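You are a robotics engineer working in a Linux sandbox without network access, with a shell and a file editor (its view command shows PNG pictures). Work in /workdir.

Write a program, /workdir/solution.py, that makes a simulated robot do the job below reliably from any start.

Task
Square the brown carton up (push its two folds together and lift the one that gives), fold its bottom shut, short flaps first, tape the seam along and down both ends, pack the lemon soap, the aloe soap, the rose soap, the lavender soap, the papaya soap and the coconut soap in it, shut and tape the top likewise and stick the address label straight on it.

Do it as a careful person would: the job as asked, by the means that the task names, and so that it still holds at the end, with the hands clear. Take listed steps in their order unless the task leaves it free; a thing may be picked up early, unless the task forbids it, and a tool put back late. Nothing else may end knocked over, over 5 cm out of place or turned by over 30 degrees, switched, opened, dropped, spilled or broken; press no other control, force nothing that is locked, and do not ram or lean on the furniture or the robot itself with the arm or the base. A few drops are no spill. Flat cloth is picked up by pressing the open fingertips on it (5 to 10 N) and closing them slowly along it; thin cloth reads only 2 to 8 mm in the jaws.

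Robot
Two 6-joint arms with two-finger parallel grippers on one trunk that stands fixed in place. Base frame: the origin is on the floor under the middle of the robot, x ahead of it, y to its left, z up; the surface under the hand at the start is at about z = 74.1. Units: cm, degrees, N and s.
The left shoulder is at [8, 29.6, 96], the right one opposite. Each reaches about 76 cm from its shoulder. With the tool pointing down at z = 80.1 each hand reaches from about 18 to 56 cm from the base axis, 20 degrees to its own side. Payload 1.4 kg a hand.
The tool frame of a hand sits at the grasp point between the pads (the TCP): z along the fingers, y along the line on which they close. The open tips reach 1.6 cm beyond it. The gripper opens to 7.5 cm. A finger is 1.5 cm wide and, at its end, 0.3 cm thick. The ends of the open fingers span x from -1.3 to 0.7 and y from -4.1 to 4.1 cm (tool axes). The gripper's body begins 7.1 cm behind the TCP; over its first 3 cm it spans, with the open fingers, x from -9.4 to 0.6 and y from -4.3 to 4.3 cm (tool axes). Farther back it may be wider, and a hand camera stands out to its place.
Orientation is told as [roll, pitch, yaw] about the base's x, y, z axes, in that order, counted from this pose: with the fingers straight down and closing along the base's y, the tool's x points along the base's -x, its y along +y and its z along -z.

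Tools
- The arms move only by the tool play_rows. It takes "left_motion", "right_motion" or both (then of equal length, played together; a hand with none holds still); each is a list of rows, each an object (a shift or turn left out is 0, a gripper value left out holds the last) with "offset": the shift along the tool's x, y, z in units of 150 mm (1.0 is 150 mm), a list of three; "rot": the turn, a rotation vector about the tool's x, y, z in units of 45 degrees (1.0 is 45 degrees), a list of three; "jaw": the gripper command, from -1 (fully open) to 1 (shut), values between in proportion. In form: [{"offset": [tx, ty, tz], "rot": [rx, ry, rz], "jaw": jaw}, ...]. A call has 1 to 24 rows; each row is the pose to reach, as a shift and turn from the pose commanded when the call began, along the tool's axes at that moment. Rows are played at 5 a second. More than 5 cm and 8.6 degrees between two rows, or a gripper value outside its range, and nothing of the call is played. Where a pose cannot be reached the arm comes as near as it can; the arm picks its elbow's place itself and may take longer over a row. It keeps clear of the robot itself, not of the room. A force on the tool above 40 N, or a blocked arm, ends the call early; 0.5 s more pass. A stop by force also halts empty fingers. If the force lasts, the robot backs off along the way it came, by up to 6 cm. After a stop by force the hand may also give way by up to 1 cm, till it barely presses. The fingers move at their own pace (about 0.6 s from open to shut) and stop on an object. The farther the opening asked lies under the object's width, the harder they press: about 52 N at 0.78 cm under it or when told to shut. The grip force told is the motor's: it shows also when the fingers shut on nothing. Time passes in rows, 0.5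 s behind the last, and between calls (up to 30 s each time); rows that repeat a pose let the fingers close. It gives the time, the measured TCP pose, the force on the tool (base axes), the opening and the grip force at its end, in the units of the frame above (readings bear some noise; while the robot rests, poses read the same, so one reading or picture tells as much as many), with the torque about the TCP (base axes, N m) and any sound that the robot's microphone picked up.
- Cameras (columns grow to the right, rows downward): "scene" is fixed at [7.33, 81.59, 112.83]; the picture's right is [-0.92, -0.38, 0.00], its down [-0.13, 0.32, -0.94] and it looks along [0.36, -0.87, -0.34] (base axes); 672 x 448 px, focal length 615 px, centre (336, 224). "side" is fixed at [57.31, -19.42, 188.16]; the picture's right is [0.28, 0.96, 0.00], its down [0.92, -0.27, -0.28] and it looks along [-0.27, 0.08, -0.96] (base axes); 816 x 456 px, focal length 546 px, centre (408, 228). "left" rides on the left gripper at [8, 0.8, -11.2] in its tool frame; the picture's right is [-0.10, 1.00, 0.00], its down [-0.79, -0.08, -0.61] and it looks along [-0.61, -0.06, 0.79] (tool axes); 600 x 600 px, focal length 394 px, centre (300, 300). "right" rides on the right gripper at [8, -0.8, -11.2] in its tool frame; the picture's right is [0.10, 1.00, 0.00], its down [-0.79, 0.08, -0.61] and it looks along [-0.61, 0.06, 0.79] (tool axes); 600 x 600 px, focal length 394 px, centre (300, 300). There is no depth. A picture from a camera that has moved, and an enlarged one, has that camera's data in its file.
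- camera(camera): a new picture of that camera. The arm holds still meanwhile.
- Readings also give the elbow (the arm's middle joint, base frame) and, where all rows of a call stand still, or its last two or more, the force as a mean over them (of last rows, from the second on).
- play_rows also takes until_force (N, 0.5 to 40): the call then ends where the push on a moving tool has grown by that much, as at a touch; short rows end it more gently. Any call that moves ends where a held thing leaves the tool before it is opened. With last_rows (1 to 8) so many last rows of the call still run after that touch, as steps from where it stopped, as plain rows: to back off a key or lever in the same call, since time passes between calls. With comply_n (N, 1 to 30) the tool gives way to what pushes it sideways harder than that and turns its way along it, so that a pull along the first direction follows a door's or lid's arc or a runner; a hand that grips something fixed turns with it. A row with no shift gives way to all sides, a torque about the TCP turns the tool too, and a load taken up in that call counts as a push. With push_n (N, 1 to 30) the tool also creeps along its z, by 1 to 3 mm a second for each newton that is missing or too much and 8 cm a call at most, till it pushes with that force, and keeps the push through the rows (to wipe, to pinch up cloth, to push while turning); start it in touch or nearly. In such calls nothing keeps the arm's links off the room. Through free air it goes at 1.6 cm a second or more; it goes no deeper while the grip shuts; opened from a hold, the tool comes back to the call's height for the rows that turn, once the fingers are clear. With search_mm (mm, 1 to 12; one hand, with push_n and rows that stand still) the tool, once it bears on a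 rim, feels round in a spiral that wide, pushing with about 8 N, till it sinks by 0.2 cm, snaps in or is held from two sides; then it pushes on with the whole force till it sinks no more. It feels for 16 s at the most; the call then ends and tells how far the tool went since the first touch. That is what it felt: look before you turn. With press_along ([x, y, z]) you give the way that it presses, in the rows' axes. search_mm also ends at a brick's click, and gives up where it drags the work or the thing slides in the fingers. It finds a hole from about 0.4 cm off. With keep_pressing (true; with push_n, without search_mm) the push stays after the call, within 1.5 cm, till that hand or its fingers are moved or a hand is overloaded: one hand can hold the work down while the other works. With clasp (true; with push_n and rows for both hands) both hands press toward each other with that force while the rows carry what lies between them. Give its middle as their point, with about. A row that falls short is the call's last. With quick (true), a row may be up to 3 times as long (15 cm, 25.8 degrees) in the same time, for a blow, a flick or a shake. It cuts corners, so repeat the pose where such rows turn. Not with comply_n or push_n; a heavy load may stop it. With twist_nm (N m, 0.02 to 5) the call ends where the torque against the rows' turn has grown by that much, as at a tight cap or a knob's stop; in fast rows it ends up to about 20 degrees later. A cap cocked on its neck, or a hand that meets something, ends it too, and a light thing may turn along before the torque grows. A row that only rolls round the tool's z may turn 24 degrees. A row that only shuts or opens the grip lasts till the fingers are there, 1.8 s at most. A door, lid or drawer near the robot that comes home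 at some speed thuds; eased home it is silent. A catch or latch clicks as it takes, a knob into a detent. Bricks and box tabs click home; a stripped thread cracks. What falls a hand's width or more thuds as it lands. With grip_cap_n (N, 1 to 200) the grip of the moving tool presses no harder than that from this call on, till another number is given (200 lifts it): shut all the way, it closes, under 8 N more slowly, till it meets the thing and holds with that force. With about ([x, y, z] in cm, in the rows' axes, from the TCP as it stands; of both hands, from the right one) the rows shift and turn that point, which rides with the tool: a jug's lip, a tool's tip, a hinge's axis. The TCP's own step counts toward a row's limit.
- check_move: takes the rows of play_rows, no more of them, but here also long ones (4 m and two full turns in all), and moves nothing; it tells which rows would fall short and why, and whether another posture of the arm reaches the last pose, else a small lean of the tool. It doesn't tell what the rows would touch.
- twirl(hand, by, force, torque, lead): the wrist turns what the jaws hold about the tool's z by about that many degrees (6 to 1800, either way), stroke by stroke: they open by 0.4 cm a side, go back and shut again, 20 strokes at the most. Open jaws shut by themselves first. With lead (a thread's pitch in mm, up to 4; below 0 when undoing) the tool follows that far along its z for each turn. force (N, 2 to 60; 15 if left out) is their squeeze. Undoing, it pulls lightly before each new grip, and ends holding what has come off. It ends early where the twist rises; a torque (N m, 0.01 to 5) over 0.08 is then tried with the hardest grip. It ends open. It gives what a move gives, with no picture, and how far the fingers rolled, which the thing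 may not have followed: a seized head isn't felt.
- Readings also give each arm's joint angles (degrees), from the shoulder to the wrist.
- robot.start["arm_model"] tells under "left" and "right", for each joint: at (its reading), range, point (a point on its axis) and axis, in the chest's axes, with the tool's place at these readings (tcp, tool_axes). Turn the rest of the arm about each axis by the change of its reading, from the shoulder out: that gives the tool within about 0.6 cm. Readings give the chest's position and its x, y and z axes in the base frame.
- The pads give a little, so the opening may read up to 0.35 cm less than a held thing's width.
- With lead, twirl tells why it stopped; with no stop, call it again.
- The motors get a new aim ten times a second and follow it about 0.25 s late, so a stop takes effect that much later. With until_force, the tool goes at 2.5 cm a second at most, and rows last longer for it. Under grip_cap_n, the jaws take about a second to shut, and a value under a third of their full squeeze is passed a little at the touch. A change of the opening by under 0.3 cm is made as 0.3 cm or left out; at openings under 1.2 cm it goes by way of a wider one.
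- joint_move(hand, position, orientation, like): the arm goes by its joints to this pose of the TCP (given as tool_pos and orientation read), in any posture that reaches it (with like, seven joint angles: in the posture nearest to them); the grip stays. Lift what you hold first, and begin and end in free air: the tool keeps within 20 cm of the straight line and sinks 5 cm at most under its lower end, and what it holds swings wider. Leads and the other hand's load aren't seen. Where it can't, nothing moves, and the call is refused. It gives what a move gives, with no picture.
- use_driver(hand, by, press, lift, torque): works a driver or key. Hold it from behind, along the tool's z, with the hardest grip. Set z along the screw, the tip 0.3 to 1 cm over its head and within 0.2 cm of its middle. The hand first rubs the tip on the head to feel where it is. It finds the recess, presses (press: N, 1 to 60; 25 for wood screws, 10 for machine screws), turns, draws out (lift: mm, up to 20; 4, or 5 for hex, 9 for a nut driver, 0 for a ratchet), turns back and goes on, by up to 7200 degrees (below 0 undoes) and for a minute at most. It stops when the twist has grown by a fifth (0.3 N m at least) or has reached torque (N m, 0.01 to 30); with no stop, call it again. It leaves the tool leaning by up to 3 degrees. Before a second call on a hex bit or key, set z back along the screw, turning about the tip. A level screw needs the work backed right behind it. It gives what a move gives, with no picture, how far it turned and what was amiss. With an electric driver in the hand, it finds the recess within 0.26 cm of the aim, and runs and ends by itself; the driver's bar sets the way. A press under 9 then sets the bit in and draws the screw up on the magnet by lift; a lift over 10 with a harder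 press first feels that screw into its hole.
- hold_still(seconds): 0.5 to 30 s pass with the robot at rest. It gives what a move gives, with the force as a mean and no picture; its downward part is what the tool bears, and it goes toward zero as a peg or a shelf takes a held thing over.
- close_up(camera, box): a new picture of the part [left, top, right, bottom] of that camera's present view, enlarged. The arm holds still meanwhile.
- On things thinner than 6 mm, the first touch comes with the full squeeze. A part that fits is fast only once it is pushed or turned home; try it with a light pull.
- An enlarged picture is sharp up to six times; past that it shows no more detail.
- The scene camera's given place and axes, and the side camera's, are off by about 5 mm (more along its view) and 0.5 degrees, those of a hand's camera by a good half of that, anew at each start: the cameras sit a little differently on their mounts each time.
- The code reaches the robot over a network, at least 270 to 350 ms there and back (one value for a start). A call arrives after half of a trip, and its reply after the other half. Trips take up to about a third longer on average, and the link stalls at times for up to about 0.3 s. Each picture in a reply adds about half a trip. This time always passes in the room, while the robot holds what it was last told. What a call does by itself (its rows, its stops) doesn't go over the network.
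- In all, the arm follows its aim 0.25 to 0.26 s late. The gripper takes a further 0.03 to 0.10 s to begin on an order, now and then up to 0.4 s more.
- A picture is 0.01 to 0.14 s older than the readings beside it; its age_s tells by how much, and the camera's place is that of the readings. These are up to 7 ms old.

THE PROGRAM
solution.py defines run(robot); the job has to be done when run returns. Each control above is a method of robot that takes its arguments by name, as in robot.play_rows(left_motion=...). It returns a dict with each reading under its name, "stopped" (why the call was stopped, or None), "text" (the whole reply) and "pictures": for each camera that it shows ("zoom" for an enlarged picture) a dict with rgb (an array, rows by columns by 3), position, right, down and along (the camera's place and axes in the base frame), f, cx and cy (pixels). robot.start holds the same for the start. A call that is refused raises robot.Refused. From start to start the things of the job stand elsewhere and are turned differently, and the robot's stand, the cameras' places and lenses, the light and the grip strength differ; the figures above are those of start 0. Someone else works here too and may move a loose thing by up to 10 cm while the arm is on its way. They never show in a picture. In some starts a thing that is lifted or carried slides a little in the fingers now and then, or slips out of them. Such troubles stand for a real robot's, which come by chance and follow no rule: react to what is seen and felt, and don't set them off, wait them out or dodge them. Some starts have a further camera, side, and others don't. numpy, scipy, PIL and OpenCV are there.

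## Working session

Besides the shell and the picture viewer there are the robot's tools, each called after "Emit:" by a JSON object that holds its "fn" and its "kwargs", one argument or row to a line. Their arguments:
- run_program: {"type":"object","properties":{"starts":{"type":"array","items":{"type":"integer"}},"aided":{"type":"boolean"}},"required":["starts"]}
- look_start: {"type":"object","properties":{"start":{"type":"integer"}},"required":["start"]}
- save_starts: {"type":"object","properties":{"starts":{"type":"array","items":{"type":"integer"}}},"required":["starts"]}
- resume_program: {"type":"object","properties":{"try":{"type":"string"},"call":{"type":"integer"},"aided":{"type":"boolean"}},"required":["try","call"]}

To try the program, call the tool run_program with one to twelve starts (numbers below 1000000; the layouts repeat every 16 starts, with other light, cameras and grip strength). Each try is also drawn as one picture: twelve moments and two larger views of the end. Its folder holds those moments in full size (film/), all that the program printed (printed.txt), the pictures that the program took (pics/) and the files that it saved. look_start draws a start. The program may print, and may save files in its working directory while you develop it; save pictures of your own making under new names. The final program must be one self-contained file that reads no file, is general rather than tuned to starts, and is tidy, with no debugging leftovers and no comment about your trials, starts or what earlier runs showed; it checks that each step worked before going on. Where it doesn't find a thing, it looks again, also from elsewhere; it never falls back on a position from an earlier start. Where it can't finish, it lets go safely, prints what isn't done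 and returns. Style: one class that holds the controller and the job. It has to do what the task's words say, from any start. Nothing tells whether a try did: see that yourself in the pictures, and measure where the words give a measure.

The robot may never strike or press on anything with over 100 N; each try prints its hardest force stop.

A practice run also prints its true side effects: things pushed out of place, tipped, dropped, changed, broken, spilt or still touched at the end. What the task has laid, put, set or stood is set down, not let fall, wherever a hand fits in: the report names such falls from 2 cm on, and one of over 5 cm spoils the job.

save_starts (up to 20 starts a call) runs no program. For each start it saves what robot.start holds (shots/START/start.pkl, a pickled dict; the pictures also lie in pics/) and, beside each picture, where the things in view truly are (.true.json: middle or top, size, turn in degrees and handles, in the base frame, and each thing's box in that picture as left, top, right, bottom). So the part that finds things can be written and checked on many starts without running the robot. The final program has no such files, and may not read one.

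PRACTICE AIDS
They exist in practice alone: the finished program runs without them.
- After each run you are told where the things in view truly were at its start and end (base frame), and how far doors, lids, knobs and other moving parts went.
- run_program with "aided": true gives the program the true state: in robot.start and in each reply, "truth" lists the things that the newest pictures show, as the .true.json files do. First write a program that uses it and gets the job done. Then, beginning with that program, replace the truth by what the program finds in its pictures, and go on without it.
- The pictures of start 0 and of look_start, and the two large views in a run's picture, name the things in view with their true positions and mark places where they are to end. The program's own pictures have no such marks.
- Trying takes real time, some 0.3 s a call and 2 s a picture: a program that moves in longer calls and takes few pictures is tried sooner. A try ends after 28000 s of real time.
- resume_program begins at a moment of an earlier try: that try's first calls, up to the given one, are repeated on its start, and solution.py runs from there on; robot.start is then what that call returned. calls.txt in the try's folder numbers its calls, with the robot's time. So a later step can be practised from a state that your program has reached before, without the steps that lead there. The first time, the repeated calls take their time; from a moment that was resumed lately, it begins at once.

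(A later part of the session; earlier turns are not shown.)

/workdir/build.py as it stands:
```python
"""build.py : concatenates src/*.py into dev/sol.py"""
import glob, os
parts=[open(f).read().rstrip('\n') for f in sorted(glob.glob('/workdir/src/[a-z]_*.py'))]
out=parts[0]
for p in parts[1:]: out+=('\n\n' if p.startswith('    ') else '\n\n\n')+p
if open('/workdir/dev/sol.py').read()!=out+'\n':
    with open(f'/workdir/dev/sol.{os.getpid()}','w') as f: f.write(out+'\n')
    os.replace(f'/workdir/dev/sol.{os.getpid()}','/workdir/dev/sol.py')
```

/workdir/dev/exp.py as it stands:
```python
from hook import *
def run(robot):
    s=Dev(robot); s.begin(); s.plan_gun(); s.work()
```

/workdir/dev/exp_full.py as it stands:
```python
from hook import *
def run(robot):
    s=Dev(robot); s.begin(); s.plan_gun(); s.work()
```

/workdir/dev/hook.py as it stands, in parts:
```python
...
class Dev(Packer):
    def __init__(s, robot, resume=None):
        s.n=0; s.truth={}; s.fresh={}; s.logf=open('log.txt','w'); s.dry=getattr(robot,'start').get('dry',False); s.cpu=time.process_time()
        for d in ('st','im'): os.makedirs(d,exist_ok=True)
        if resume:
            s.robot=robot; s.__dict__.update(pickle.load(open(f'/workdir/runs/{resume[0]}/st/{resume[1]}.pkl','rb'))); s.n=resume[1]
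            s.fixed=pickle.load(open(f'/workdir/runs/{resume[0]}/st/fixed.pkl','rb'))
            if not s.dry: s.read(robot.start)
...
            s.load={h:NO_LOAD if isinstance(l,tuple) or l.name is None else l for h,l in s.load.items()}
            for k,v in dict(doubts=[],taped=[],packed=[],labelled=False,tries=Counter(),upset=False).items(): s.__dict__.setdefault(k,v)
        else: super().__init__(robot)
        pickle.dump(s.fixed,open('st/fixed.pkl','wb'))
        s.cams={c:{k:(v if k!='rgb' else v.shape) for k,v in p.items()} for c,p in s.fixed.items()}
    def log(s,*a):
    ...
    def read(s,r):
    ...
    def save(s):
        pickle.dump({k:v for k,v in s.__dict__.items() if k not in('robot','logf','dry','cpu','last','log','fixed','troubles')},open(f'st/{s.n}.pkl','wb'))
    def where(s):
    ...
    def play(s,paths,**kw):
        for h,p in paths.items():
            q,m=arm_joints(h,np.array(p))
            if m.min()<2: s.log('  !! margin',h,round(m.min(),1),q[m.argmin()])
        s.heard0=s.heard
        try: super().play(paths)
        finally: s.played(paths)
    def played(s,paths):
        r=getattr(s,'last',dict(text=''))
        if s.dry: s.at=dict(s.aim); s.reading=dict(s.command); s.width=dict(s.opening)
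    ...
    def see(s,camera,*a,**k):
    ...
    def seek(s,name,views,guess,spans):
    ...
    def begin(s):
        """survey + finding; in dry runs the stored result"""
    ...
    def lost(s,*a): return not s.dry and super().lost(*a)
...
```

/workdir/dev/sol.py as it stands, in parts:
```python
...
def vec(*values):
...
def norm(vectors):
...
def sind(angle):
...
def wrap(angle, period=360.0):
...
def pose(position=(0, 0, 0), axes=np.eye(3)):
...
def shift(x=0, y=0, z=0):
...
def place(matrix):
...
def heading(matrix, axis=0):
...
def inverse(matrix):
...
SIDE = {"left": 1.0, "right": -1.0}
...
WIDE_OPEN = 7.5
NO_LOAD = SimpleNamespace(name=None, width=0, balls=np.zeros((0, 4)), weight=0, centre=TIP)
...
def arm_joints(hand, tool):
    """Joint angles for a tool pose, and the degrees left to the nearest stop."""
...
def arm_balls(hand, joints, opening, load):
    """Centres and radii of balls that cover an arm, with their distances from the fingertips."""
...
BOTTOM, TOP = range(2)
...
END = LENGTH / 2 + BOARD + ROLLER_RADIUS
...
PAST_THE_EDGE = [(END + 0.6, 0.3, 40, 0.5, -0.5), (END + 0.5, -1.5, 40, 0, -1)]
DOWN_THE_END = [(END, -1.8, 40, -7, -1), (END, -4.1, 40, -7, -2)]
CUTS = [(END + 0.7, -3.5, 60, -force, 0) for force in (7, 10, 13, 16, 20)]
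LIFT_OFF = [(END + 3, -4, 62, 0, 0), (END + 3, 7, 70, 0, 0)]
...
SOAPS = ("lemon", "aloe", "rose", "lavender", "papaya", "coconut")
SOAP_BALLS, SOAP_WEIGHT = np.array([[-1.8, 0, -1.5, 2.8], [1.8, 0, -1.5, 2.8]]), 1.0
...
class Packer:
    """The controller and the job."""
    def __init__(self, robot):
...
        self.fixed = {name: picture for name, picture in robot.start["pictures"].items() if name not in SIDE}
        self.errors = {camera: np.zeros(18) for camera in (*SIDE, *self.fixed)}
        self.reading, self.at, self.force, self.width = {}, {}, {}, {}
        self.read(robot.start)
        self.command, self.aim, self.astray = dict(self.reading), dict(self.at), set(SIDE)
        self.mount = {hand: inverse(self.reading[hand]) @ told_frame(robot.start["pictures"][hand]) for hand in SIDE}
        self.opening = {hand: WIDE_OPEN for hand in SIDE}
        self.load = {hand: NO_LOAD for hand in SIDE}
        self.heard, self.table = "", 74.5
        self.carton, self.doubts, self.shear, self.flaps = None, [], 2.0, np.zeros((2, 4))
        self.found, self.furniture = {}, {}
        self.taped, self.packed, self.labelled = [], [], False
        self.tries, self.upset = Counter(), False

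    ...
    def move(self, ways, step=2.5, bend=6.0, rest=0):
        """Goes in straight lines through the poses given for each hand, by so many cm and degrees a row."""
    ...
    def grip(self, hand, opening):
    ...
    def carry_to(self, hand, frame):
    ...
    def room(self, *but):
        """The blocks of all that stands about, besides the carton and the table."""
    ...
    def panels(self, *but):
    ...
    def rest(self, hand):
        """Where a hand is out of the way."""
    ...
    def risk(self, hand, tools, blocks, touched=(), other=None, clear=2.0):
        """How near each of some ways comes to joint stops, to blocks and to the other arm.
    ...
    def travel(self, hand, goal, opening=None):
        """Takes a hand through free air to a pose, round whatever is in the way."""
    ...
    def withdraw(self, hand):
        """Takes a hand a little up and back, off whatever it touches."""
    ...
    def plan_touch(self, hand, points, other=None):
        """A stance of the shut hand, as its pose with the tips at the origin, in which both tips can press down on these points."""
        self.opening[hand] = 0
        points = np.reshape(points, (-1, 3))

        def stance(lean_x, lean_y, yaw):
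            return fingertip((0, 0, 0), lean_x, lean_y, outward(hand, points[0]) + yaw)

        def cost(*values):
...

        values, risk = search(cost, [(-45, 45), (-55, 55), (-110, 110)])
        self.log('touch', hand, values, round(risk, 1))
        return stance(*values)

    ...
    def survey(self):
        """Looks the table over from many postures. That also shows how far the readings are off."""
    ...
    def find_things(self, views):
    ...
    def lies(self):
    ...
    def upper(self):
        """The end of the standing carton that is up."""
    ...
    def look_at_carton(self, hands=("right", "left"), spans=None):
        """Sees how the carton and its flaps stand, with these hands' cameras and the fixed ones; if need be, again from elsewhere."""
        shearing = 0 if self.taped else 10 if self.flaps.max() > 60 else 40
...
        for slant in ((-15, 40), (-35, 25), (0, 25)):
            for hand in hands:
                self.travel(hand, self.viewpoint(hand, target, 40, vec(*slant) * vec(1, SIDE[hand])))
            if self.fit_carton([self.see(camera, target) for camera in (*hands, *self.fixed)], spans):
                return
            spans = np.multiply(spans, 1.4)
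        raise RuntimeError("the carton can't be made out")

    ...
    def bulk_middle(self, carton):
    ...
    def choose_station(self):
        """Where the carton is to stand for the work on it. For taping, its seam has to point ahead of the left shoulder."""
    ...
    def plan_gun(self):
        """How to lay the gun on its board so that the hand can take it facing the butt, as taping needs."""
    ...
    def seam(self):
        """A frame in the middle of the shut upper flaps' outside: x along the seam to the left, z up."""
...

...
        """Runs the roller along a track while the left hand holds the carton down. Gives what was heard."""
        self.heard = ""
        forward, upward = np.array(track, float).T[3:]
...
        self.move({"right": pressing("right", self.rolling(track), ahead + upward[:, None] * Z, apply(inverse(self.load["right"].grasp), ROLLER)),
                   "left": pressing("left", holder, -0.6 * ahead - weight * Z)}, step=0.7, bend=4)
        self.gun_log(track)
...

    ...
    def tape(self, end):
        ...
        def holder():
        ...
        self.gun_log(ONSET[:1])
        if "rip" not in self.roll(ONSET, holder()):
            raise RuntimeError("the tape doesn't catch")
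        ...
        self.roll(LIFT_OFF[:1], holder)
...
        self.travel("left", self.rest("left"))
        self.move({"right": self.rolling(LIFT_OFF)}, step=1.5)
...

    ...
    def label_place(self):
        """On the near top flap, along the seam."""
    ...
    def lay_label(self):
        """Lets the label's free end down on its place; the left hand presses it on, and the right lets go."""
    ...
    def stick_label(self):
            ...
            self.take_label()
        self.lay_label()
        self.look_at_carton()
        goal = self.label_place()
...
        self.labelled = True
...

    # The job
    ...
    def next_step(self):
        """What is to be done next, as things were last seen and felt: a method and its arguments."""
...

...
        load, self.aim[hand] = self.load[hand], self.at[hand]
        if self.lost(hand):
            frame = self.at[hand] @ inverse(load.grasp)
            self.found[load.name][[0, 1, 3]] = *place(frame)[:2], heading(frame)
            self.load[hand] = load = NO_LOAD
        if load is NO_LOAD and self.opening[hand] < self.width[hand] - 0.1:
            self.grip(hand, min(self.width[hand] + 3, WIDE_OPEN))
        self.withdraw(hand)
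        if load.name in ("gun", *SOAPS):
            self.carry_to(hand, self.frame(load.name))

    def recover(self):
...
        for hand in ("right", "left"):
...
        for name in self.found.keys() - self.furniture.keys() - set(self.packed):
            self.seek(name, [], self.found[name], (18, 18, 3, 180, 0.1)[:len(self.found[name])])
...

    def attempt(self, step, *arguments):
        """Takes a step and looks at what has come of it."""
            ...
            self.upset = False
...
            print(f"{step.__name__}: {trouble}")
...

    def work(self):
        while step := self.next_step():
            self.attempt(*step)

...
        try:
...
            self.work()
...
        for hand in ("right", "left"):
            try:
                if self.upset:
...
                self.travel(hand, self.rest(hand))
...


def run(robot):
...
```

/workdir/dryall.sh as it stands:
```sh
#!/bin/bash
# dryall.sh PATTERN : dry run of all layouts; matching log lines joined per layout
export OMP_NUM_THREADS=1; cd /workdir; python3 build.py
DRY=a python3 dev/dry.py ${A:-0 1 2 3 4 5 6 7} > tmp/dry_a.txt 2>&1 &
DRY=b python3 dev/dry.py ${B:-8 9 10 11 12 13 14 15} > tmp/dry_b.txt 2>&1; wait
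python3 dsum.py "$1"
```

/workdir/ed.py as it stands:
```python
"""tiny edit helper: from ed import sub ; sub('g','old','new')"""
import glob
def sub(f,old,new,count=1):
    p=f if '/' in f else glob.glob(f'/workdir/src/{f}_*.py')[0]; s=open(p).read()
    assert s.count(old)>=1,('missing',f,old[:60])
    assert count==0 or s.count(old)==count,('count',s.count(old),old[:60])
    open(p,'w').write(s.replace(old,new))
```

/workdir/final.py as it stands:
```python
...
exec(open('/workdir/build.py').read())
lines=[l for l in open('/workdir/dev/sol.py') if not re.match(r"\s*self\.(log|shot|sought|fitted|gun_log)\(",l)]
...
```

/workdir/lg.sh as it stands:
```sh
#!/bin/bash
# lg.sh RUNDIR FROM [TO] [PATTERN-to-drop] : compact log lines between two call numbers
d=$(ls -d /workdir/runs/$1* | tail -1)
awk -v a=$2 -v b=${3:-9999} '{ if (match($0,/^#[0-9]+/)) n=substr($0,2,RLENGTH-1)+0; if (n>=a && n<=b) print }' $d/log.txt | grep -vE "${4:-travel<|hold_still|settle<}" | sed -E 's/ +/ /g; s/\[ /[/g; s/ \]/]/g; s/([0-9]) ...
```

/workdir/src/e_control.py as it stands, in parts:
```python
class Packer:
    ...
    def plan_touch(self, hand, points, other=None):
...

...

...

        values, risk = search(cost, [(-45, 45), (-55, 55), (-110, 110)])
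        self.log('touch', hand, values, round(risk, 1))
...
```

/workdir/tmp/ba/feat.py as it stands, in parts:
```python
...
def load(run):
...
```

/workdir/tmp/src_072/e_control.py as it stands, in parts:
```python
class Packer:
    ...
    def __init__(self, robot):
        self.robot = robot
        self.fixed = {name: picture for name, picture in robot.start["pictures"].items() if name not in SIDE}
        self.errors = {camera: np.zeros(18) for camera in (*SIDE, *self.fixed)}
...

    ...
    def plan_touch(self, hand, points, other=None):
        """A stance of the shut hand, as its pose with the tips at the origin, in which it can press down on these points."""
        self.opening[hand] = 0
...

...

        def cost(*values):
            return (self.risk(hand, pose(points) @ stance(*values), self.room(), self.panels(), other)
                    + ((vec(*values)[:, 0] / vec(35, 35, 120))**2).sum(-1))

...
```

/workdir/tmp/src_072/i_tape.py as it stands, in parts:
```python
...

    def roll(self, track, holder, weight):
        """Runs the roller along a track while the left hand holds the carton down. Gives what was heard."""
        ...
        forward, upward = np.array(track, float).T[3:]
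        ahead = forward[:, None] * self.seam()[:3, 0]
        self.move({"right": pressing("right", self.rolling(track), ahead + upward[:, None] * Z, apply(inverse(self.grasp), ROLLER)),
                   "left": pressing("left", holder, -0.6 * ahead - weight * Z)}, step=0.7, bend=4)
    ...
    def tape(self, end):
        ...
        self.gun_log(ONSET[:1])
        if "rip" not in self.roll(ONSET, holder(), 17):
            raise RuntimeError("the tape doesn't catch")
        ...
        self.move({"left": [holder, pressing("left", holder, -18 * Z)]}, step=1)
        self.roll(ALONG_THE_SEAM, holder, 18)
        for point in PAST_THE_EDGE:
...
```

View /workdir/tmp/m.png

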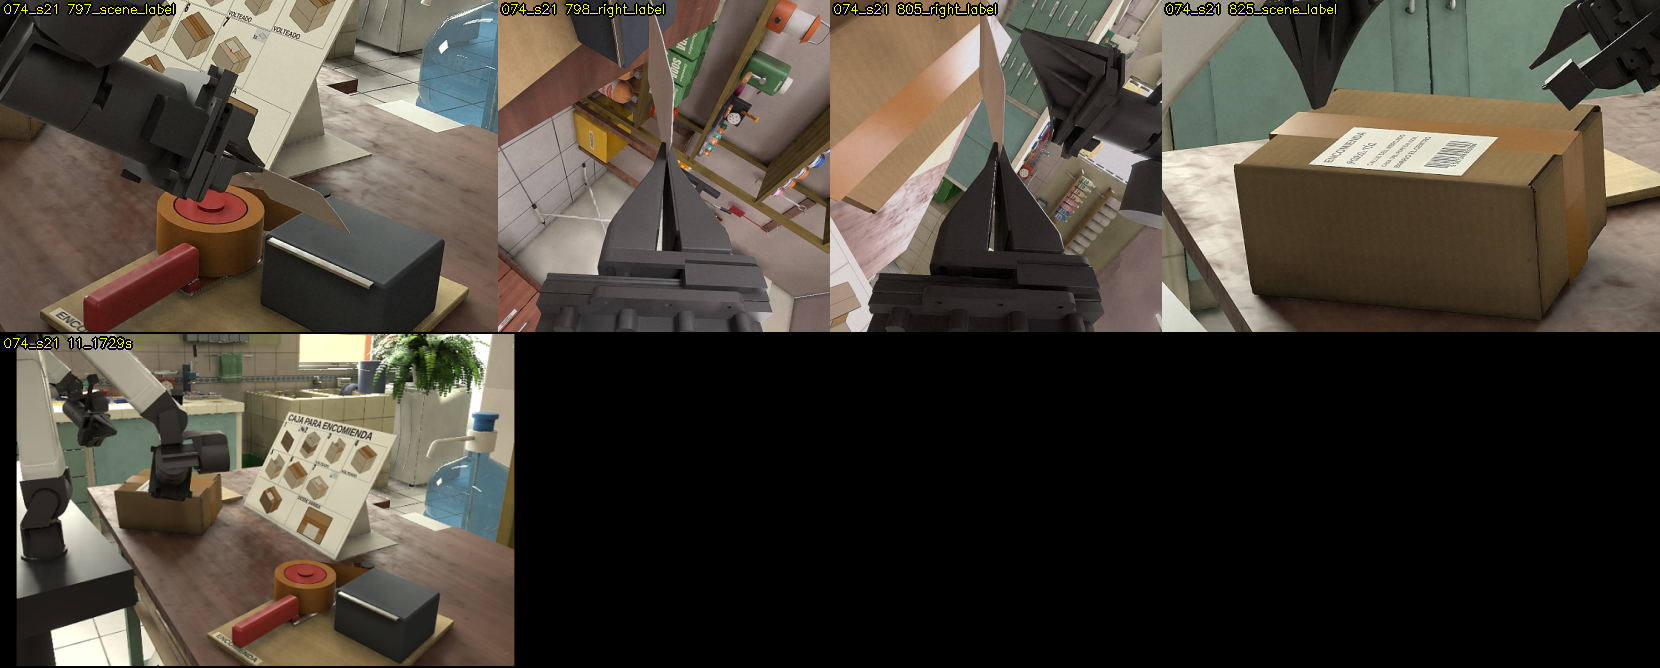

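```bash
cd /workdir && grep "^touch" runs/074_start21/log.txt | head -1; ./lg.sh 074 705 726 'settle<|travel<' | cut -c1-170 | tail -9
python3 - <<'EOF'
from ed import sub
sub('e','''            return (self.risk(hand, pose(points) @ stance(*values), self.room(), self.panels(), other, 3)
                    + ((vec(*values)[:, 0] / vec(35, 35, 120))**2).sum(-1))''','''            lopsided = stance(*values)[:, 0, 2, 1] / sind(10)
            return (self.risk(hand, pose(points) @ stance(*values), self.room(), self.panels(), other, 3)
                    + lopsided**2 + ((vec(*values)[:, 0] / vec(35, 35, 120))**2).sum(-1))''')
sub('e','in which it can press down on these points','in which both tips can press down on these points')
sub('c','(END, -4.3, 40, -7, -2)]','(END, -4.1, 40, -7, -2)]')
sub('c','(END + 0.7, -4.1, 60,','(END + 0.7, -3.5, 60,')
s=open('src/i_tape.py').read()
s=s.replace('''        self.move({"left": holder})
        self.withdraw("left")
''','''        self.move({"left": [holder, shift(z=2) @ holder @ shift(z=-3)]}, step=1)
''').replace('holder, 18)','holder)').replace('holder(), 17)','holder())').replace('-18 * Z','-12 * Z').replace('def roll(self, track, holder, weight):','def roll(self, track, holder):')
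s=s.replace('''        ahead = forward[:, None] * self.seam()[:3, 0]
''','''        ahead, weight = forward[:, None] * self.seam()[:3, 0], 17 - 0.6 * SOAP_WEIGHT * len(self.packed)
''')
open('src/i_tape.py','w').write(s)
sub('f','''        target, spans = self.bulk_middle(self.carton), spans or (12, 12, 0, 30, shearing, 0 if self.lies() else 60)''','''        bending = 0 if self.lies() or self.upper() in self.taped else 60
        target, spans = self.bulk_middle(self.carton), spans or (12, 12, 0, 30, shearing, bending)''')
sub('l','''        self.lay_label()
        self.labelled = True
''','''        self.lay_label()
        self.look_at_carton()
        goal = self.label_place()
        self.seek("label", [self.see(hand) for hand in SIDE], (*place(goal), heading(goal)), (8, 8, 0.3, 40))
        self.labelled = True
        if abs(wrap(self.found["label"][3] - heading(goal))) > 6:
            print("The label is on, but crooked.")
''')
sub('m','''    def work(self):
        while step := self.next_step():
            self.attempt(*step)
''','''    def work(self):
        while step := self.next_step():
            self.attempt(*step)

    def run(self):
        try:
            self.find_things(self.survey())
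            self.choose_station()
            self.plan_gun()
            self.work()
        except self.troubles as trouble:
            parts = {"the bottom": BOTTOM in self.taped, **{f"the {name} soap": name in self.packed for name in SOAPS},
                     "the top": TOP in self.taped, "the label": self.labelled}
            print(f"Stopped: {trouble}. Not done: {', '.join(part for part, done in parts.items() if not done)}.")
        for hand in ("right", "left"):
            try:
                if self.upset:
                    self.free_hand(hand)
                self.travel(hand, self.rest(hand))
            except self.troubles as trouble:
                print(f"The {hand} hand isn't back at rest: {trouble}.")


def run(robot):
    Packer(robot).run()
''')
s=open('src/m_job.py').read()
a=s.index('    def recover'); b=s.index('        for name in self.found.keys()')
s=s[:a]+'''    def free_hand(self, hand):
        """Takes a hand off what it touches, and puts back what it carries."""
        load, self.aim[hand] = self.load[hand], self.at[hand]
        if self.lost(hand):
            frame = self.at[hand] @ inverse(load.grasp)
            self.found[load.name][[0, 1, 3]] = *place(frame)[:2], heading(frame)
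            self.load[hand] = load = NO_LOAD
        if load is NO_LOAD and self.opening[hand] < self.width[hand] - 0.1:
            self.grip(hand, min(self.width[hand] + 3, WIDE_OPEN))
        self.withdraw(hand)
        if load.name in ("gun", *SOAPS):
            self.carry_to(hand, self.frame(load.name))

    def recover(self):
        """Frees the hands after a mishap, and looks for what they have lost."""
        for hand in ("right", "left"):
            self.free_hand(hand)
'''+s[b:]
s=s.replace('except (RuntimeError, self.robot.Refused) as','except self.troubles as')
open('src/m_job.py','w').write(s)
sub('e','        self.robot = robot\n','        self.robot, self.troubles = robot, (RuntimeError, robot.Refused)\n')
sub('dev/hook.py',"'last','log','fixed')","'last','log','fixed','troubles')")
sub('dev/hook.py',"            if not s.dry: s.read(robot.start)\n","            if not s.dry: s.read(robot.start)\n            s.troubles=(RuntimeError,robot.Refused)\n")
open('final.py','w').write('''"""final.py [OUT] : dev/sol.py without the dev lines"""
import re, sys
exec(open('/workdir/build.py').read())
lines=[l for l in open('/workdir/dev/sol.py') if not re.match(r"\\s*self\\.(log|shot|sought|fitted|gun_log)\\(",l)]
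open(sys.argv[1] if len(sys.argv)>1 else '/workdir/solution.py','w').write(''.join(lines))
''')
EOF
cp solution.py dev/wrapper.py
cp dev/exp_full.py dev/exp.py; A="9 5" B="3 12" ./dryall.sh; grep -h "^touch" tmp/dry_?.txt | tr '\n' ';'
```

```text
touch left [ -2.6 -55.   10.4] 7.4
#714 t1496 tape<attempt |R [56.4 -26.9 99.8] e[0.2 -0.2 0.6] F[0 0 -3] w2.2 
#716 GUN [-14.6 -5 110 0 0] roller [-14.4 -0.3 -4.3] believed [-14.7 -0.1 -4.9] slope 110 axis [1.8 -1.4] carton moved [0 -0.1 -0.3] 0
#717 t1503 roll<tape |R [54.7 -25 100.6] e[3.2 -3.7 0.9] F[5 -5 -4] w2.2 |L [36.8 -1.9 86.6] e[4 -4.1 6.8] F[-5 5 21] w7.4 ; rip, rip
#718 GUN [-12.6 -2.5 110 7 1] roller [-12.6 0.6 -3.2] believed [-11.5 0.8 -3.2] slope 109 axis [0.5 -0.4] carton moved [0 -0.1 -0.3] 0
#720 t1514 roll<tape |R [40.6 -6 106.6] e[1.6 0.3 5.3] F[1 0 1] w2.2 |L [36.8 -1.8 86.5] e[5.7 -6 7.7] F[-3 2 20] w7.4 ; rip, rip; rip, rip, rip
#721 GUN [-4.6 1.2 65 0.5 -6] roller [-4.6 0.5 0.9] believed [-4.5 0.7 0.5] slope 65 axis [1.1 -0.4] carton moved [0 -0.1 -0.3] 0
#722 t1517 tape<attempt |L [36.4 -1 92.3] e[-0.1 0.1 -0.7] F[0 0 -1] w7.5 
touch left [-2.6 -55 10.4] 7.4
#725 t1525 tape<attempt |L [40.8 3.3 86] e[2.3 -3.8 7.4] F[0 -1 16] w0.0 

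9: touch-left=12 carry-rose=8 carry-laven=9 pinch-left-0=5 touch-left=8
5: touch-left=12 carry-rose=8 carry-laven=8 carry-papay=6 touch-left=9
3: touch-left=16 carry-rose=12 carry-laven=13 pinch-left-0=5 touch-left=13
12: touch-left=15 clasp-right=22 carry-rose=8 carry-laven=9 touch-left=13 label=8
touch left [0. 0. 0.] 0.0;touch right [0. 0. 0.] 0.0;touch left [ -8.3 -55.  -37.9] 11.7;touch left [-13. -45. 110.] 8.2;touch left [ 15.6 -30.   -9.6] 2.2;touch left [ -7.5 -55.  -36.6] 12.2;touch left [-12.2 -45.9 110. ] 9.1;touch left [ 12.9 -30.3 -13.2] 2.3;touch left [ -1.5 -55.  -33.6] 15.5;touch left [ -7.2 -55.  -43.1] 13.3;touch left [19.7  2.1 69.8] 1.9;touch left [0. 0. 0.] 0.0;touch right [0. 0. 0.] 0.0;touch left [ -2.9 -55.  -33.5] 15.2;touch left [ -7.2 -55.  -40.2] 12.6;touch left [22.7  1.6 67.8] 2.0;
```

```bash
cd /workdir && python3 - <<'EOF'
from ed import sub
sub('e','self.room(), self.panels(), other, 3)','self.room(), self.panels(), other)')
sub('e','[(-45, 45), (-55, 55), (-110, 110)]','[(-45, 45), (-45, 45), (-110, 110)]')
sub('dev/hook.py',"        s.heard0=s.heard\n","""        s.heard0=s.heard
        B=[arm_balls(h,arm_joints(h,np.array(paths.get(h,[s.aim[h]])))[0],s.opening[h],np.zeros((0,4))) for h in SIDE]
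        G=(norm(B[0][0][:,:,None]-B[1][0][:,None])-B[0][1][:,None]-B[1][1]).min()
        if G<2.5: s.log('  !! gap','arms',round(G,1))
""")
EOF
A="9 5" B="3 12" ./dryall.sh; grep -h "^touch" tmp/dry_?.txt | tr '\n' ';'
```

```text
9: !a2.4 !a2.2 !a2.4 !a2.4 !a0.4 touch-left=6 !a2.0 !a2.0 carry-rose=8 carry-laven=9 pinch-left-0=5 !a2.4 !a2.4 !a0.7 !a2.4
5: !a2.4 !a2.1 !a2.5 !a2.2 !a2.3 !a0.3 touch-left=6 !a2.2 !a2.1 !a2.5 carry-rose=8 carry-laven=8 carry-papay=6 !a2.4 !a2.4 !a0.6 !a2.4
3: !a2.3 !a2.5 !a2.3 !a0.3 touch-left=8 !a2.3 !a1.3 !a1.4 !a2.2 carry-rose=12 carry-laven=13 pinch-left-0=5 !a2.4 !a2.4 !a0.6 touch-left=6 !a1.8 !a1.9 !a2.4
12: !a2.4 !a2.4 !a0.3 touch-left=8 !a2.5 !a1.4 !a1.4 !a2.1 clasp-right=22 carry-rose=8 carry-laven=9 !a2.5 !a2.5 !a0.6 label=8 !a2.4
touch left [0. 0. 0.] 0.0;touch right [0. 0. 0.] 0.0;touch left [ -6.  -45.  -31.5] 5.9;touch left [-14.7 -41.2 110. ] 2.7;touch left [ 11.8 -21.5  -8.9] 0.6;touch left [ -4.4 -45.  -28.5] 6.4;touch left [-13.4 -43.8 110. ] 3.0;touch left [ 11.3 -22.6  -9.8] 0.6;touch left [  0.4 -45.  -25.1] 8.0;touch left [ -4.1 -45.  -33.5] 6.2;touch left [ 13.1 -20.6  -8.6] 0.6;touch left [0. 0. 0.] 0.0;touch right [0. 0. 0.] 0.0;touch left [ -0.5 -45.  -24.6] 7.9;touch left [-10.4 -45.  110. ] 3.6;touch left [ 12.5 -21.1  -9. ] 0.6;
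```

```bash
cd /workdir && python3 - <<'EOF'
from ed import sub
sub('e','[(-45, 45), (-45, 45), (-110, 110)]','[(-42, 42), (-42, 42), (-80, 80)]')
sub('e','/ sind(10)','/ sind(20)')
sub('dev/hook.py',"if G<2.5:","if G<1:")
open('dev/exp_full.py','w').write('''from hook import *
def run(robot):
    s=Dev(robot)
    if s.dry: s.begin(); s.plan_gun(); s.work()
    else: s.run()
''')
EOF
cp dev/exp_full.py dev/exp.py; python3 build.py; du -sh runs; df -h . | tail -1
```

```text
2.9G	runs
/dev/vda        252G  4.6G   77G   6% /
```

Emit:
{"fn": "run_program", "kwargs": {
  "starts": [40,44,45,46],
  "aided": true
}}

```text
start 40: the program ran to its end; ended at 2282 s after 1083 calls; force stops 0; side effects: none; picture: runs/075_start40/film.png
truly, at the start (base frame, cm): brown carton middle [44.8, 3.8, 73.8], turned -92.0 degrees; lemon soap middle [54.9, 39.3, 76.1], turned -79.0 degrees; brown carton inside top [40.3, 3.9, 81.9], turned -92.0 degrees; aloe soap middle [56.7, 30.8, 76.1], turned -79.0 degrees; rose soap middle [64.6, 41.3, 76.1], turned -79.0 degrees; lavender soap middle [66.4, 32.8, 76.1], turned -79.0 degrees; papaya soap middle [74.3, 43.2, 76.1], turned -79.0 degrees; coconut soap middle [76.1, 34.7, 76.1], turned -79.0 degrees; address label middle [47.0, -47.2, 82.2], turned -92.0 degrees; brown carton back bottom flap middle [35.1, -11.9, 74.7], turned to 0.0 degrees (shut 90.0, open 0.0); brown carton front bottom flap middle [35.7, 4.1, 73.8], turned to 0.0 degrees (shut 90.0, open 0.0); brown carton left bottom flap middle [36.2, 7.1, 74.4], turned to 0.0 degrees (shut 90.0, open 0.0); brown carton right bottom flap middle [35.4, -14.9, 74.0], turned to -0.0 degrees (shut 90.0, open 0.0); brown carton back wall middle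 [44.2, -12.2, 74.7], turned to 178.0 degrees (shut 90.0, open 0.0); brown carton left wall middle [44.9, 6.8, 74.4], turned to 2.0 degrees (shut 90.0, open 0.0); brown carton back top flap middle [53.4, -12.5, 74.7], turned to 0.0 degrees (shut 90.0, open 0.0)
truly, at the end (base frame, cm): brown carton middle [47.8, -2.7, 78.8], turned -52.0 degrees; lemon soap middle [47.4, -9.9, 75.7], turned -144.0 degrees; brown carton inside top [41.3, -7.8, 74.4], turned -52.0 degrees; aloe soap middle [42.2, -14.1, 75.7], turned -143.0 degrees; rose soap middle [42.2, -3.9, 75.7], turned -144.0 degrees; lavender soap middle [36.9, -8.0, 75.7], turned -143.0 degrees; papaya soap middle [45.6, -6.8, 78.5], turned -145.0 degrees; coconut soap middle [40.3, -10.9, 78.5], turned -143.0 degrees; address label middle [37.8, -9.8, 84.1], turned 34.0 degrees; brown carton back top flap middle [38.0, -10.3, 83.9], turned to 90.2 degrees (shut 90.0, open 0.0); brown carton back wall middle [34.8, -12.8, 78.8], turned to 90.0 degrees (shut 90.0, open 0.0); brown carton right top flap middle [45.7, -13.4, 83.5], turned to 89.9 degrees (shut 90.0, open 0.0); red tape gun middle [46.6, -33.2, 77.6], turned -1.0 degrees; packing tool board middle [45.8, -40.8, 74.1], turned -92.0 degrees; brown carton right wall middle [48.1, -16.6, 78.8], turned to 90.0 degrees (shut 90.0, open 0.0); label feeder middle [49.6, -47.3, 78.4], turned -92.0 degrees
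truly, parts that move: brown carton back bottom flap turns from 90 (shut) to 0 (open) degrees: 0 at the start, -9.6 to 90.4 on the way, 90 at the end; brown carton front bottom flap turns from 90 (shut) to 0 (open) degrees: 0 at the start, 0 to 90.5 on the way, 90 at the end; brown carton left bottom flap turns from 90 (shut) to 0 (open) degrees: 0 at the start, -0.8 to 161.2 on the way, 89.7 at the end; brown carton right bottom flap turns from 90 (shut) to 0 (open) degrees: -0 at the start, -1 to 150.6 on the way, 89.7 at the end; brown carton back wall turns from 90 (shut) to 0 (open) degrees: 178 at the start, 45 to 178 on the way, 90 at the end; brown carton left wall turns from 90 (shut) to 0 (open) degrees: 2 at the start, 2 to 135 on the way, 90 at the end; brown carton back top flap turns from 90 (shut) to 0 (open) degrees: 0 at the start, -1.7 to 90.3 on the way, 90.2 at the end; brown carton left top flap turns from 90 (shut) to 0 (open) degrees: 0 at the start, -1.2 to 140.8 on the way, 89.9 at the end
shift_gun: the gun has moved
pack: something holds the hand up
pack: the fingers missed the rose
pack: the rose has moved

start 44: the program ran to its end; ended at 904 s after 478 calls; force stops 0; side effects: none; picture: runs/075_start44/film.png
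truly, at the start (base frame, cm): brown carton middle [36.4, 8.6, 75.2], turned -91.0 degrees; lemon soap middle [29.6, 29.0, 77.5], turned -9.0 degrees; brown carton inside top [31.9, 8.7, 83.4], turned -91.0 degrees; aloe soap middle [39.1, 27.4, 77.5], turned -9.0 degrees; rose soap middle [31.4, 39.8, 77.5], turned -9.0 degrees; lavender soap middle [40.9, 38.3, 77.5], turned -9.0 degrees; papaya soap middle [33.2, 50.7, 77.5], turned -9.0 degrees; coconut soap middle [42.7, 49.1, 77.5], turned -9.0 degrees; address label middle [39.1, -42.4, 83.7], turned -91.0 degrees; brown carton back bottom flap middle [26.9, -7.2, 76.2], turned to 0.0 degrees (shut 90.0, open 0.0); brown carton back wall middle [36.0, -7.4, 76.2], turned to 178.0 degrees (shut 90.0, open 0.0); brown carton front bottom flap middle [27.3, 8.8, 75.2], turned to 0.0 degrees (shut 90.0, open 0.0); brown carton right bottom flap middle [27.2, -10.2, 75.5], turned to -0.0 degrees (shut 90.0, open 0.0); brown carton left bottom flap middle [27.7, 11.8, 75.9], turned to 0.0 degrees (shut 90.0, open 0.0); brown carton right wall middle [35.9, -10.4, 75.5], turned to 2.0 degrees (shut 90.0, open 0.0); soap board middle [36.0, 38.4, 75.6], turned -9.0 degrees
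truly, at the end (base frame, cm): brown carton middle [32.6, -10.4, 88.2], turned -48.0 degrees; lemon soap middle [29.6, 29.0, 77.5], turned -9.0 degrees; brown carton inside top [38.7, -5.0, 92.7], turned -48.0 degrees; aloe soap middle [39.1, 27.4, 77.5], turned -9.0 degrees; rose soap middle [31.4, 39.8, 77.5], turned -9.0 degrees; lavender soap middle [40.9, 38.3, 77.5], turned -9.0 degrees; papaya soap middle [33.2, 50.7, 77.5], turned -9.0 degrees; coconut soap middle [42.7, 49.1, 77.5], turned -9.0 degrees; address label middle [39.1, -42.4, 83.7], turned -91.0 degrees; red tape gun middle [26.8, -36.9, 79.1], turned 44.0 degrees; brown carton front bottom flap middle [34.9, -8.4, 96.0], turned to 47.8 degrees (shut 90.0, open 0.0); label feeder middle [41.7, -42.5, 79.9], turned -91.0 degrees; packing tool board middle [37.8, -36.0, 75.6], turned -91.0 degrees; soap board middle [36.0, 38.4, 75.6], turned -9.0 degrees; brown carton right bottom flap middle [43.8, -10.5, 92.3], turned to 98.0 degrees (shut 90.0, open 0.0); brown carton right wall middle [46.4, -13.6, 88.2], turned to 87.6 degrees (shut 90.0, open 0.0)
truly, parts that move: brown carton back bottom flap turns from 90 (shut) to 0 (open) degrees: 0 at the start, -16.5 to 85.2 on the way, 49.8 at the end; brown carton back wall turns from 90 (shut) to 0 (open) degrees: 178 at the start, 45 to 178 on the way, 92.4 at the end; brown carton front bottom flap turns from 90 (shut) to 0 (open) degrees: 0 at the start, 0 to 82.2 on the way, 47.8 at the end; brown carton right bottom flap turns from 90 (shut) to 0 (open) degrees: -0 at the start, -0.1 to 160.8 on the way, 98 at the end; brown carton left bottom flap turns from 90 (shut) to 0 (open) degrees: 0 at the start, -3.4 to 165.3 on the way, 100.9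 at the end; brown carton right wall turns from 90 (shut) to 0 (open) degrees: 2 at the start, 2 to 135 on the way, 87.6 at the end; brown carton left wall turns from 90 (shut) to 0 (open) degrees: 2 at the start, 2 to 135 on the way, 87.6 at the end; brown carton back top flap turns from 90 (shut) to 0 (open) degrees: 0 at the start, 0 to 0 on the way, 0 at the end
stand_up: the carton has moved
shift_gun: a pose is out of reach
tape: a pose is out of reach
tape: a pose is out of reach
tape: a pose is out of reach
tape: a pose is out of reach
tape: a pose is out of reach
tape: a pose is out of reach
tape: a pose is out of reach
Stopped: recover keeps failing. Not done: the bottom, the lemon soap, the aloe soap, the rose soap, the lavender soap, the papaya soap, the coconut soap, the top, the label.

start 45: the program ran to its end; ended at 1367 s after 649 calls; force stops 0; side effects: none; picture: runs/075_start45/film.png
truly, at the start (base frame, cm): brown carton middle [40.9, 5.7, 74.8], turned -88.0 degrees; lemon soap middle [32.9, 26.7, 77.3], turned 8.0 degrees; brown carton inside top [36.4, 5.5, 83.0], turned -88.0 degrees; aloe soap middle [41.2, 27.9, 77.3], turned 8.0 degrees; rose soap middle [31.5, 37.0, 77.3], turned 8.0 degrees; lavender soap middle [39.8, 38.2, 77.3], turned 8.0 degrees; papaya soap middle [30.0, 47.3, 77.3], turned 8.0 degrees; coconut soap middle [38.3, 48.5, 77.3], turned 8.0 degrees; address label middle [46.5, -45.1, 83.3], turned -88.0 degrees; brown carton left bottom flap middle [32.1, 8.4, 75.5], turned to 0.0 degrees (shut 90.0, open 0.0); brown carton front bottom flap middle [31.8, 5.4, 74.8], turned to 0.0 degrees (shut 90.0, open 0.0); soap board middle [35.7, 37.0, 75.2], turned 8.0 degrees; brown carton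 left wall middle [40.8, 8.7, 75.5], turned to 2.0 degrees (shut 90.0, open 0.0); brown carton back bottom flap middle [32.3, -10.6, 75.8], turned to 0.0 degrees (shut 90.0, open 0.0); brown carton right bottom flap middle [32.8, -13.6, 75.1], turned to -0.0 degrees (shut 90.0, open 0.0); brown carton back wall middle [41.4, -10.3, 75.8], turned to 178.0 degrees (shut 90.0, open 0.0)
truly, at the end (base frame, cm): brown carton middle [32.0, -12.8, 87.8], turned -54.0 degrees; lemon soap middle [32.9, 26.7, 77.3], turned 8.0 degrees; brown carton inside top [38.6, -8.0, 92.3], turned -54.0 degrees; aloe soap middle [41.2, 27.9, 77.3], turned 8.0 degrees; rose soap middle [31.5, 37.0, 77.3], turned 8.0 degrees; lavender soap middle [39.8, 38.2, 77.3], turned 8.0 degrees; papaya soap middle [30.0, 47.3, 77.3], turned 8.0 degrees; coconut soap middle [38.3, 48.5, 77.3], turned 8.0 degrees; address label middle [46.5, -45.1, 83.3], turned -88.0 degrees; brown carton front bottom flap middle [35.3, -10.4, 92.8], turned to 90.3 degrees (shut 90.0, open 0.0); brown carton right bottom flap middle [43.2, -13.9, 92.2], turned to 94.0 degrees (shut 90.0, open 0.0); red tape gun middle [37.4, -39.0, 78.6], turned 47.0 degrees; brown carton right wall middle [45.5, -17.3, 87.8], turned to 87.6 degrees (shut 90.0, open 0.0); soap board middle [35.7, 37.0, 75.2], turned 8.0 degrees; brown carton front top flap middle [32.1, -12.8, 78.7], turned to 0.2 degrees (shut 90.0, open 0.0); brown carton back bottom flap middle [42.3, -6.1, 92.8], turned to 90.4 degrees (shut 90.0, open 0.0)
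truly, parts that move: brown carton left bottom flap turns from 90 (shut) to 0 (open) degrees: 0 at the start, -0.7 to 152.7 on the way, 92.8 at the end; brown carton front bottom flap turns from 90 (shut) to 0 (open) degrees: 0 at the start, 0 to 90.4 on the way, 90.3 at the end; brown carton left wall turns from 90 (shut) to 0 (open) degrees: 2 at the start, 2 to 135 on the way, 87.6 at the end; brown carton back bottom flap turns from 90 (shut) to 0 (open) degrees: 0 at the start, -13.7 to 90.4 on the way, 90.4 at the end; brown carton right bottom flap turns from 90 (shut) to 0 (open) degrees: -0 at the start, -3.6 to 154.7 on the way, 94 at the end; brown carton back wall turns from 90 (shut) to 0 (open) degrees: 178 at the start, 45 to 178 on the way, 92.4 at the end; brown carton left top flap turns from 90 (shut) to 0 (open) degrees: 0 at the start, -1.2 to 0 on the way, -1.1 at the end; brown carton front top flap turns from 90 (shut) to 0 (open) degrees: 0 at the start, 0 to 0.6 on the way, 0.2 at the end
tape: the roller has left its track
tape: the roller has left its track
tape: the roller has left its track
tape: the roller has left its track
tape: the roller has left its track
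tape: the roller has left its track
tape: the roller has left its track
tape: the roller has left its track
Stopped: tape keeps failing. Not done: the bottom, the lemon soap, the aloe soap, the rose soap, the lavender soap, the papaya soap, the coconut soap, the top, the label.

start 46: the program ran to its end; ended at 1433 s after 669 calls; force stops 0; side effects: none; picture: runs/075_start46/film.png
truly, at the start (base frame, cm): brown carton middle [44.8, 6.3, 75.2], turned -96.0 degrees; lemon soap middle [48.6, 46.8, 77.7], turned -123.0 degrees; brown carton inside top [40.3, 6.7, 83.4], turned -96.0 degrees; aloe soap middle [43.2, 38.7, 77.7], turned -123.0 degrees; rose soap middle [57.1, 41.2, 77.7], turned -123.0 degrees; lavender soap middle [51.8, 33.1, 77.7], turned -123.0 degrees; papaya soap middle [65.6, 35.5, 77.7], turned -123.0 degrees; coconut soap middle [60.3, 27.5, 77.7], turned -123.0 degrees; address label middle [42.0, -45.6, 83.7], turned -95.0 degrees; brown carton back bottom flap middle [34.0, -8.7, 76.2], turned to 0.0 degrees (shut 90.0, open 0.0); brown carton front bottom flap middle [35.7, 7.2, 75.2], turned to 0.0 degrees (shut 90.0, open 0.0); brown carton left bottom flap middle [36.4, 10.2, 75.9], turned to 0.0 degrees (shut 90.0, open 0.0); brown carton right bottom flap middle [34.1, -11.7, 75.5], turned to -0.0 degrees (shut 90.0, open 0.0); brown carton back wall middle [43.1, -9.6, 76.2], turned to 178.0 degrees (shut 90.0, open 0.0); brown carton left wall middle [45.1, 9.3, 75.9], turned to 2.0 degrees (shut 90.0, open 0.0); brown carton back top flap middle [52.1, -10.6, 76.2], turned to 0.0 degrees (shut 90.0, open 0.0)
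truly, at the end (base frame, cm): brown carton middle [30.3, -10.9, 88.2], turned -56.0 degrees; lemon soap middle [48.6, 46.8, 77.7], turned -123.0 degrees; brown carton inside top [37.1, -6.4, 92.7], turned -56.0 degrees; aloe soap middle [43.2, 38.7, 77.7], turned -123.0 degrees; rose soap middle [57.1, 41.2, 77.7], turned -123.0 degrees; lavender soap middle [51.8, 33.1, 77.7], turned -123.0 degrees; papaya soap middle [65.6, 35.5, 77.7], turned -123.0 degrees; coconut soap middle [60.3, 27.5, 77.7], turned -123.0 degrees; address label middle [42.0, -45.6, 83.7], turned -95.0 degrees; red tape gun middle [32.0, -38.9, 79.1], turned 38.0 degrees; brown carton front bottom flap middle [33.0, -9.1, 95.7], turned to 53.4 degrees (shut 90.0, open 0.0); brown carton right bottom flap middle [41.4, -12.4, 92.8], turned to 91.8 degrees (shut 90.0, open 0.0); brown carton right wall middle [43.5, -15.9, 88.2], turned to 87.7 degrees (shut 90.0, open 0.0); packing tool board middle [41.0, -39.1, 75.6], turned -95.0 degrees; label feeder middle [44.6, -45.8, 79.9], turned -95.0 degrees; brown carton front top flap middle [30.3, -11.0, 79.1], turned to -0.5 degrees (shut 90.0, open 0.0)
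truly, parts that move: brown carton back bottom flap turns from 90 (shut) to 0 (open) degrees: 0 at the start, -12 to 90.4 on the way, 53.4 at the end; brown carton front bottom flap turns from 90 (shut) to 0 (open) degrees: 0 at the start, -0.6 to 90.4 on the way, 53.4 at the end; brown carton left bottom flap turns from 90 (shut) to 0 (open) degrees: 0 at the start, -0.6 to 154.7 on the way, 94 at the end; brown carton right bottom flap turns from 90 (shut) to 0 (open) degrees: -0 at the start, -1.3 to 151.3 on the way, 91.8 at the end; brown carton back wall turns from 90 (shut) to 0 (open) degrees: 178 at the start, 45 to 178 on the way, 92.3 at the end; brown carton left wall turns from 90 (shut) to 0 (open) degrees: 2 at the start, 2 to 135 on the way, 87.7 at the end; brown carton back top flap turns from 90 (shut) to 0 (open) degrees: 0 at the start, 0 to 0 on the way, 0 at the end; brown carton left top flap turns from 90 (shut) to 0 (open) degrees: 0 at the start, -0.2 to 0 on the way, -0.1 at the end
tape: the roller has left its track
tape: the roller has left its track
tape: the roller has left its track
tape: the roller has left its track
tape: the roller has left its track
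tape: the roller has left its track
tape: the roller has left its track
tape: the roller has left its track
Stopped: tape keeps failing. Not done: the bottom, the lemon soap, the aloe soap, the rose soap, the lavender soap, the papaya soap, the coconut soap, the top, the label.
```

```bash
cd /workdir
cat > tr.sh <<'EOF'
#!/bin/bash
# tr.sh RUN [K] [LINES] [drop] : the log lines before the K-th TROUBLE
/workdir/lg.sh $1 0 9999 "${4:-hold_still}" | sed -E 's/ (bot|top)\[90 90 90 90\]//; s/<attempt//; s/ t[0-9]+ / /' | awk -v k=${2:-1} '{print} /TROUBLE/{if(++c==k) exit}' | tail -${3:-8}
EOF
chmod +x tr.sh; CUT=260 ./tr.sh 075_start44 2 4; CUT=260 ./tr.sh 075_start44 3 5; echo; ./tr.sh 075_start45 1 12 'settle<'; echo; ./tr.sh 075_start46 1 10 'settle<'; grep -h "^gun" runs/075*/log.txt
```

```text
#328 set_down<shift_gun |R [22.6 -42.3 85.9] e[-0.3 0.2 -0.5] F[1 0 0] w5.5 
#329 SEEK gun [21.9 -44.1 79.2 44.7] q0.95 err[0.6 0.2 0] 0.7
#330 travel<look_at_carton |R [22.8 -33 89.7] e[-0.1 9.5 3.3] F[0 -1 -1] w5.5 right hand out of reach, approached as far as the arm can: row 10 (row 10: the arm would meet the robot's body; short by 1.4 cm and 8.0 degrees) 
#330 TROUBLE a pose is out of reach
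#344 steer<pick_up |R [22.9 -43.1 81] e[0.2 0 1.1] F[1 0 4] w5.5 right hand out of reach, approached as far as the arm can: row 2 (row 2: the arm would meet the robot's body; short by 0.8 cm and 0.0 degrees) 
#345 settle<steer |R [22.9 -43.1 81] e[0.2 0.1 2.1] F[0 -1 3] w5.5 right hand out of reach, approached as far as the arm can: row 1 (row 1: the arm would meet the robot's body; short by 0.9 cm and 0.0 degrees) 
#346 settle<steer |R [22.9 -43.1 81] e[0.3 0.1 2.9] F[0 1 3] w5.5 right hand out of reach, approached as far as the arm can: row 1 (row 1: the arm would meet the robot's body; short by 0.9 cm and 0.0 degrees) 
#350 pick_up<take_gun |R [22.9 -43.1 81] e[0.3 0.1 2.9] F[0 0 2] w5.5 right hand out of reach, approached as far as the arm can: row 1 (row 1: the arm would meet the robot's body; short by 0.6 cm and 0.0 degrees) 
#350 TROUBLE a pose is out of reach

#305 travel<tape |L [35.2 -4.1 102.4] e[-0.3 0.4 0] F[-1 1 0] w7.5 
#308 FIT q0.85 C[38.6 -8.9 87.6] u125 sh87 bot[49 95 49 90] err[-0.1 0 0.1] 0.3 sh0
#310 tape |L [34.5 -3.5 94.1] e[4.1 -5 7.6] F[-2 3 18] w7.4 
#313 FIT q0.81 C[38.6 -8.9 87.6] u125 sh87 err[-0.1 0 0.1] 0.4 sh0
#314 travel<tape |R [53.3 -29.4 115.5] e[0.1 -0.4 -1.3] F[0 0 -4] w2.2 
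#315 tape |R [53.1 -29.2 107.3] e[-0.1 -0.2 0.5] F[-1 1 -2] w2.2 
#317 GUN [-14.6 -5 110 0 0] roller [-14.6 0.2 -4.8] believed [-14.6 0 -5] slope 110 axis [-0.2 -1] carton moved [0.1 0 -0.1] 0
#318 roll<tape |R [51.8 -27.5 108.2] e[3 -3.9 0.6] F[5 -7 -5] w2.2 |L [34.5 -3.7 94.1] e[3.3 -4 7.5] F[-4 6 20] w7.5 ; rip, rip
#319 GUN [-12.6 -2.5 110 7 1] roller [-12.4 0.9 -3.3] believed [-11.6 0.8 -3] slope 111 axis [0.9 0.9] carton moved [0.1 0 -0.1] 0
#321 roll<tape |R [39.2 -11.6 110] e[2.3 -3.8 0.9] F[5 -8 -4] w2.2 |L [34.3 -3.5 93.9] e[4.6 -5.7 8.2] F[-2 4 21] w7.5 ; rip, rip
#322 GUN [-4.6 1.2 65 0.5 -6] roller [-12.6 5.9 -1.5] believed [-11.3 6.1 -1.9] slope 53 axis [7.4 8.9] carton moved [0.1 0 -0.1] 0
#322 TROUBLE the roller has left its track

#308 tape |L [35.2 -2.9 94.5] e[4.2 -4.8 7.6] F[-2 2 18] w7.4 
#311 FIT q0.80 C[39.4 -8.2 88.1] u128 sh88 err[0.2 0 0.1] 0.6 sh0
#312 travel<tape |R [54.4 -28 117.2] e[-0.4 -0.3 0] F[-2 1 -5] w2.2 
#313 tape |R [54.8 -27.9 108] e[0 -0.2 0.8] F[0 0 -3] w2.2 
#315 GUN [-14.6 -5 110 0 0] roller [-14.5 0.1 -4.8] believed [-14.6 0 -4.9] slope 111 axis [-0.5 -1] carton moved [-0.1 -0.1 -0.1] 0
#316 roll<tape |R [53.4 -26.1 108.6] e[3.2 -3.8 0.5] F[4 -6 -5] w2.2 |L [35.2 -3.1 94.5] e[3.4 -3.9 7.5] F[-4 5 21] w7.5 ; rip, rip
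#317 GUN [-12.6 -2.5 110 7 1] roller [-12.6 0.5 -3.6] believed [-11.6 0.7 -3.2] slope 111 axis [1.6 0.9] carton moved [-0.1 -0.1 -0.1] 0
#319 roll<tape |R [40.4 -10.8 110.6] e[2.7 -3.7 1.3] F[7 -7 -2] w2.2 |L [34.9 -2.9 94.4] e[4.7 -5.5 8.2] F[-3 3 21] w7.5 ; rip
#320 GUN [-4.6 1.2 65 0.5 -6] roller [-12.8 5.3 -1.6] believed [-11.3 5.8 -1.8] slope 54 axis [7.4 8.7] carton moved [-0.4 -0.1 -0.1] 0
#320 TROUBLE the roller has left its track
gun [ -5.3 -12.2  43.3  16.3] 1.0
gun [ -7.4 -14.   45.   15.3] 4.6
gun [ -6.3 -14.   41.9  18.9] 4.3
gun [ -7.3 -14.   39.7  14.8] 6.1
```

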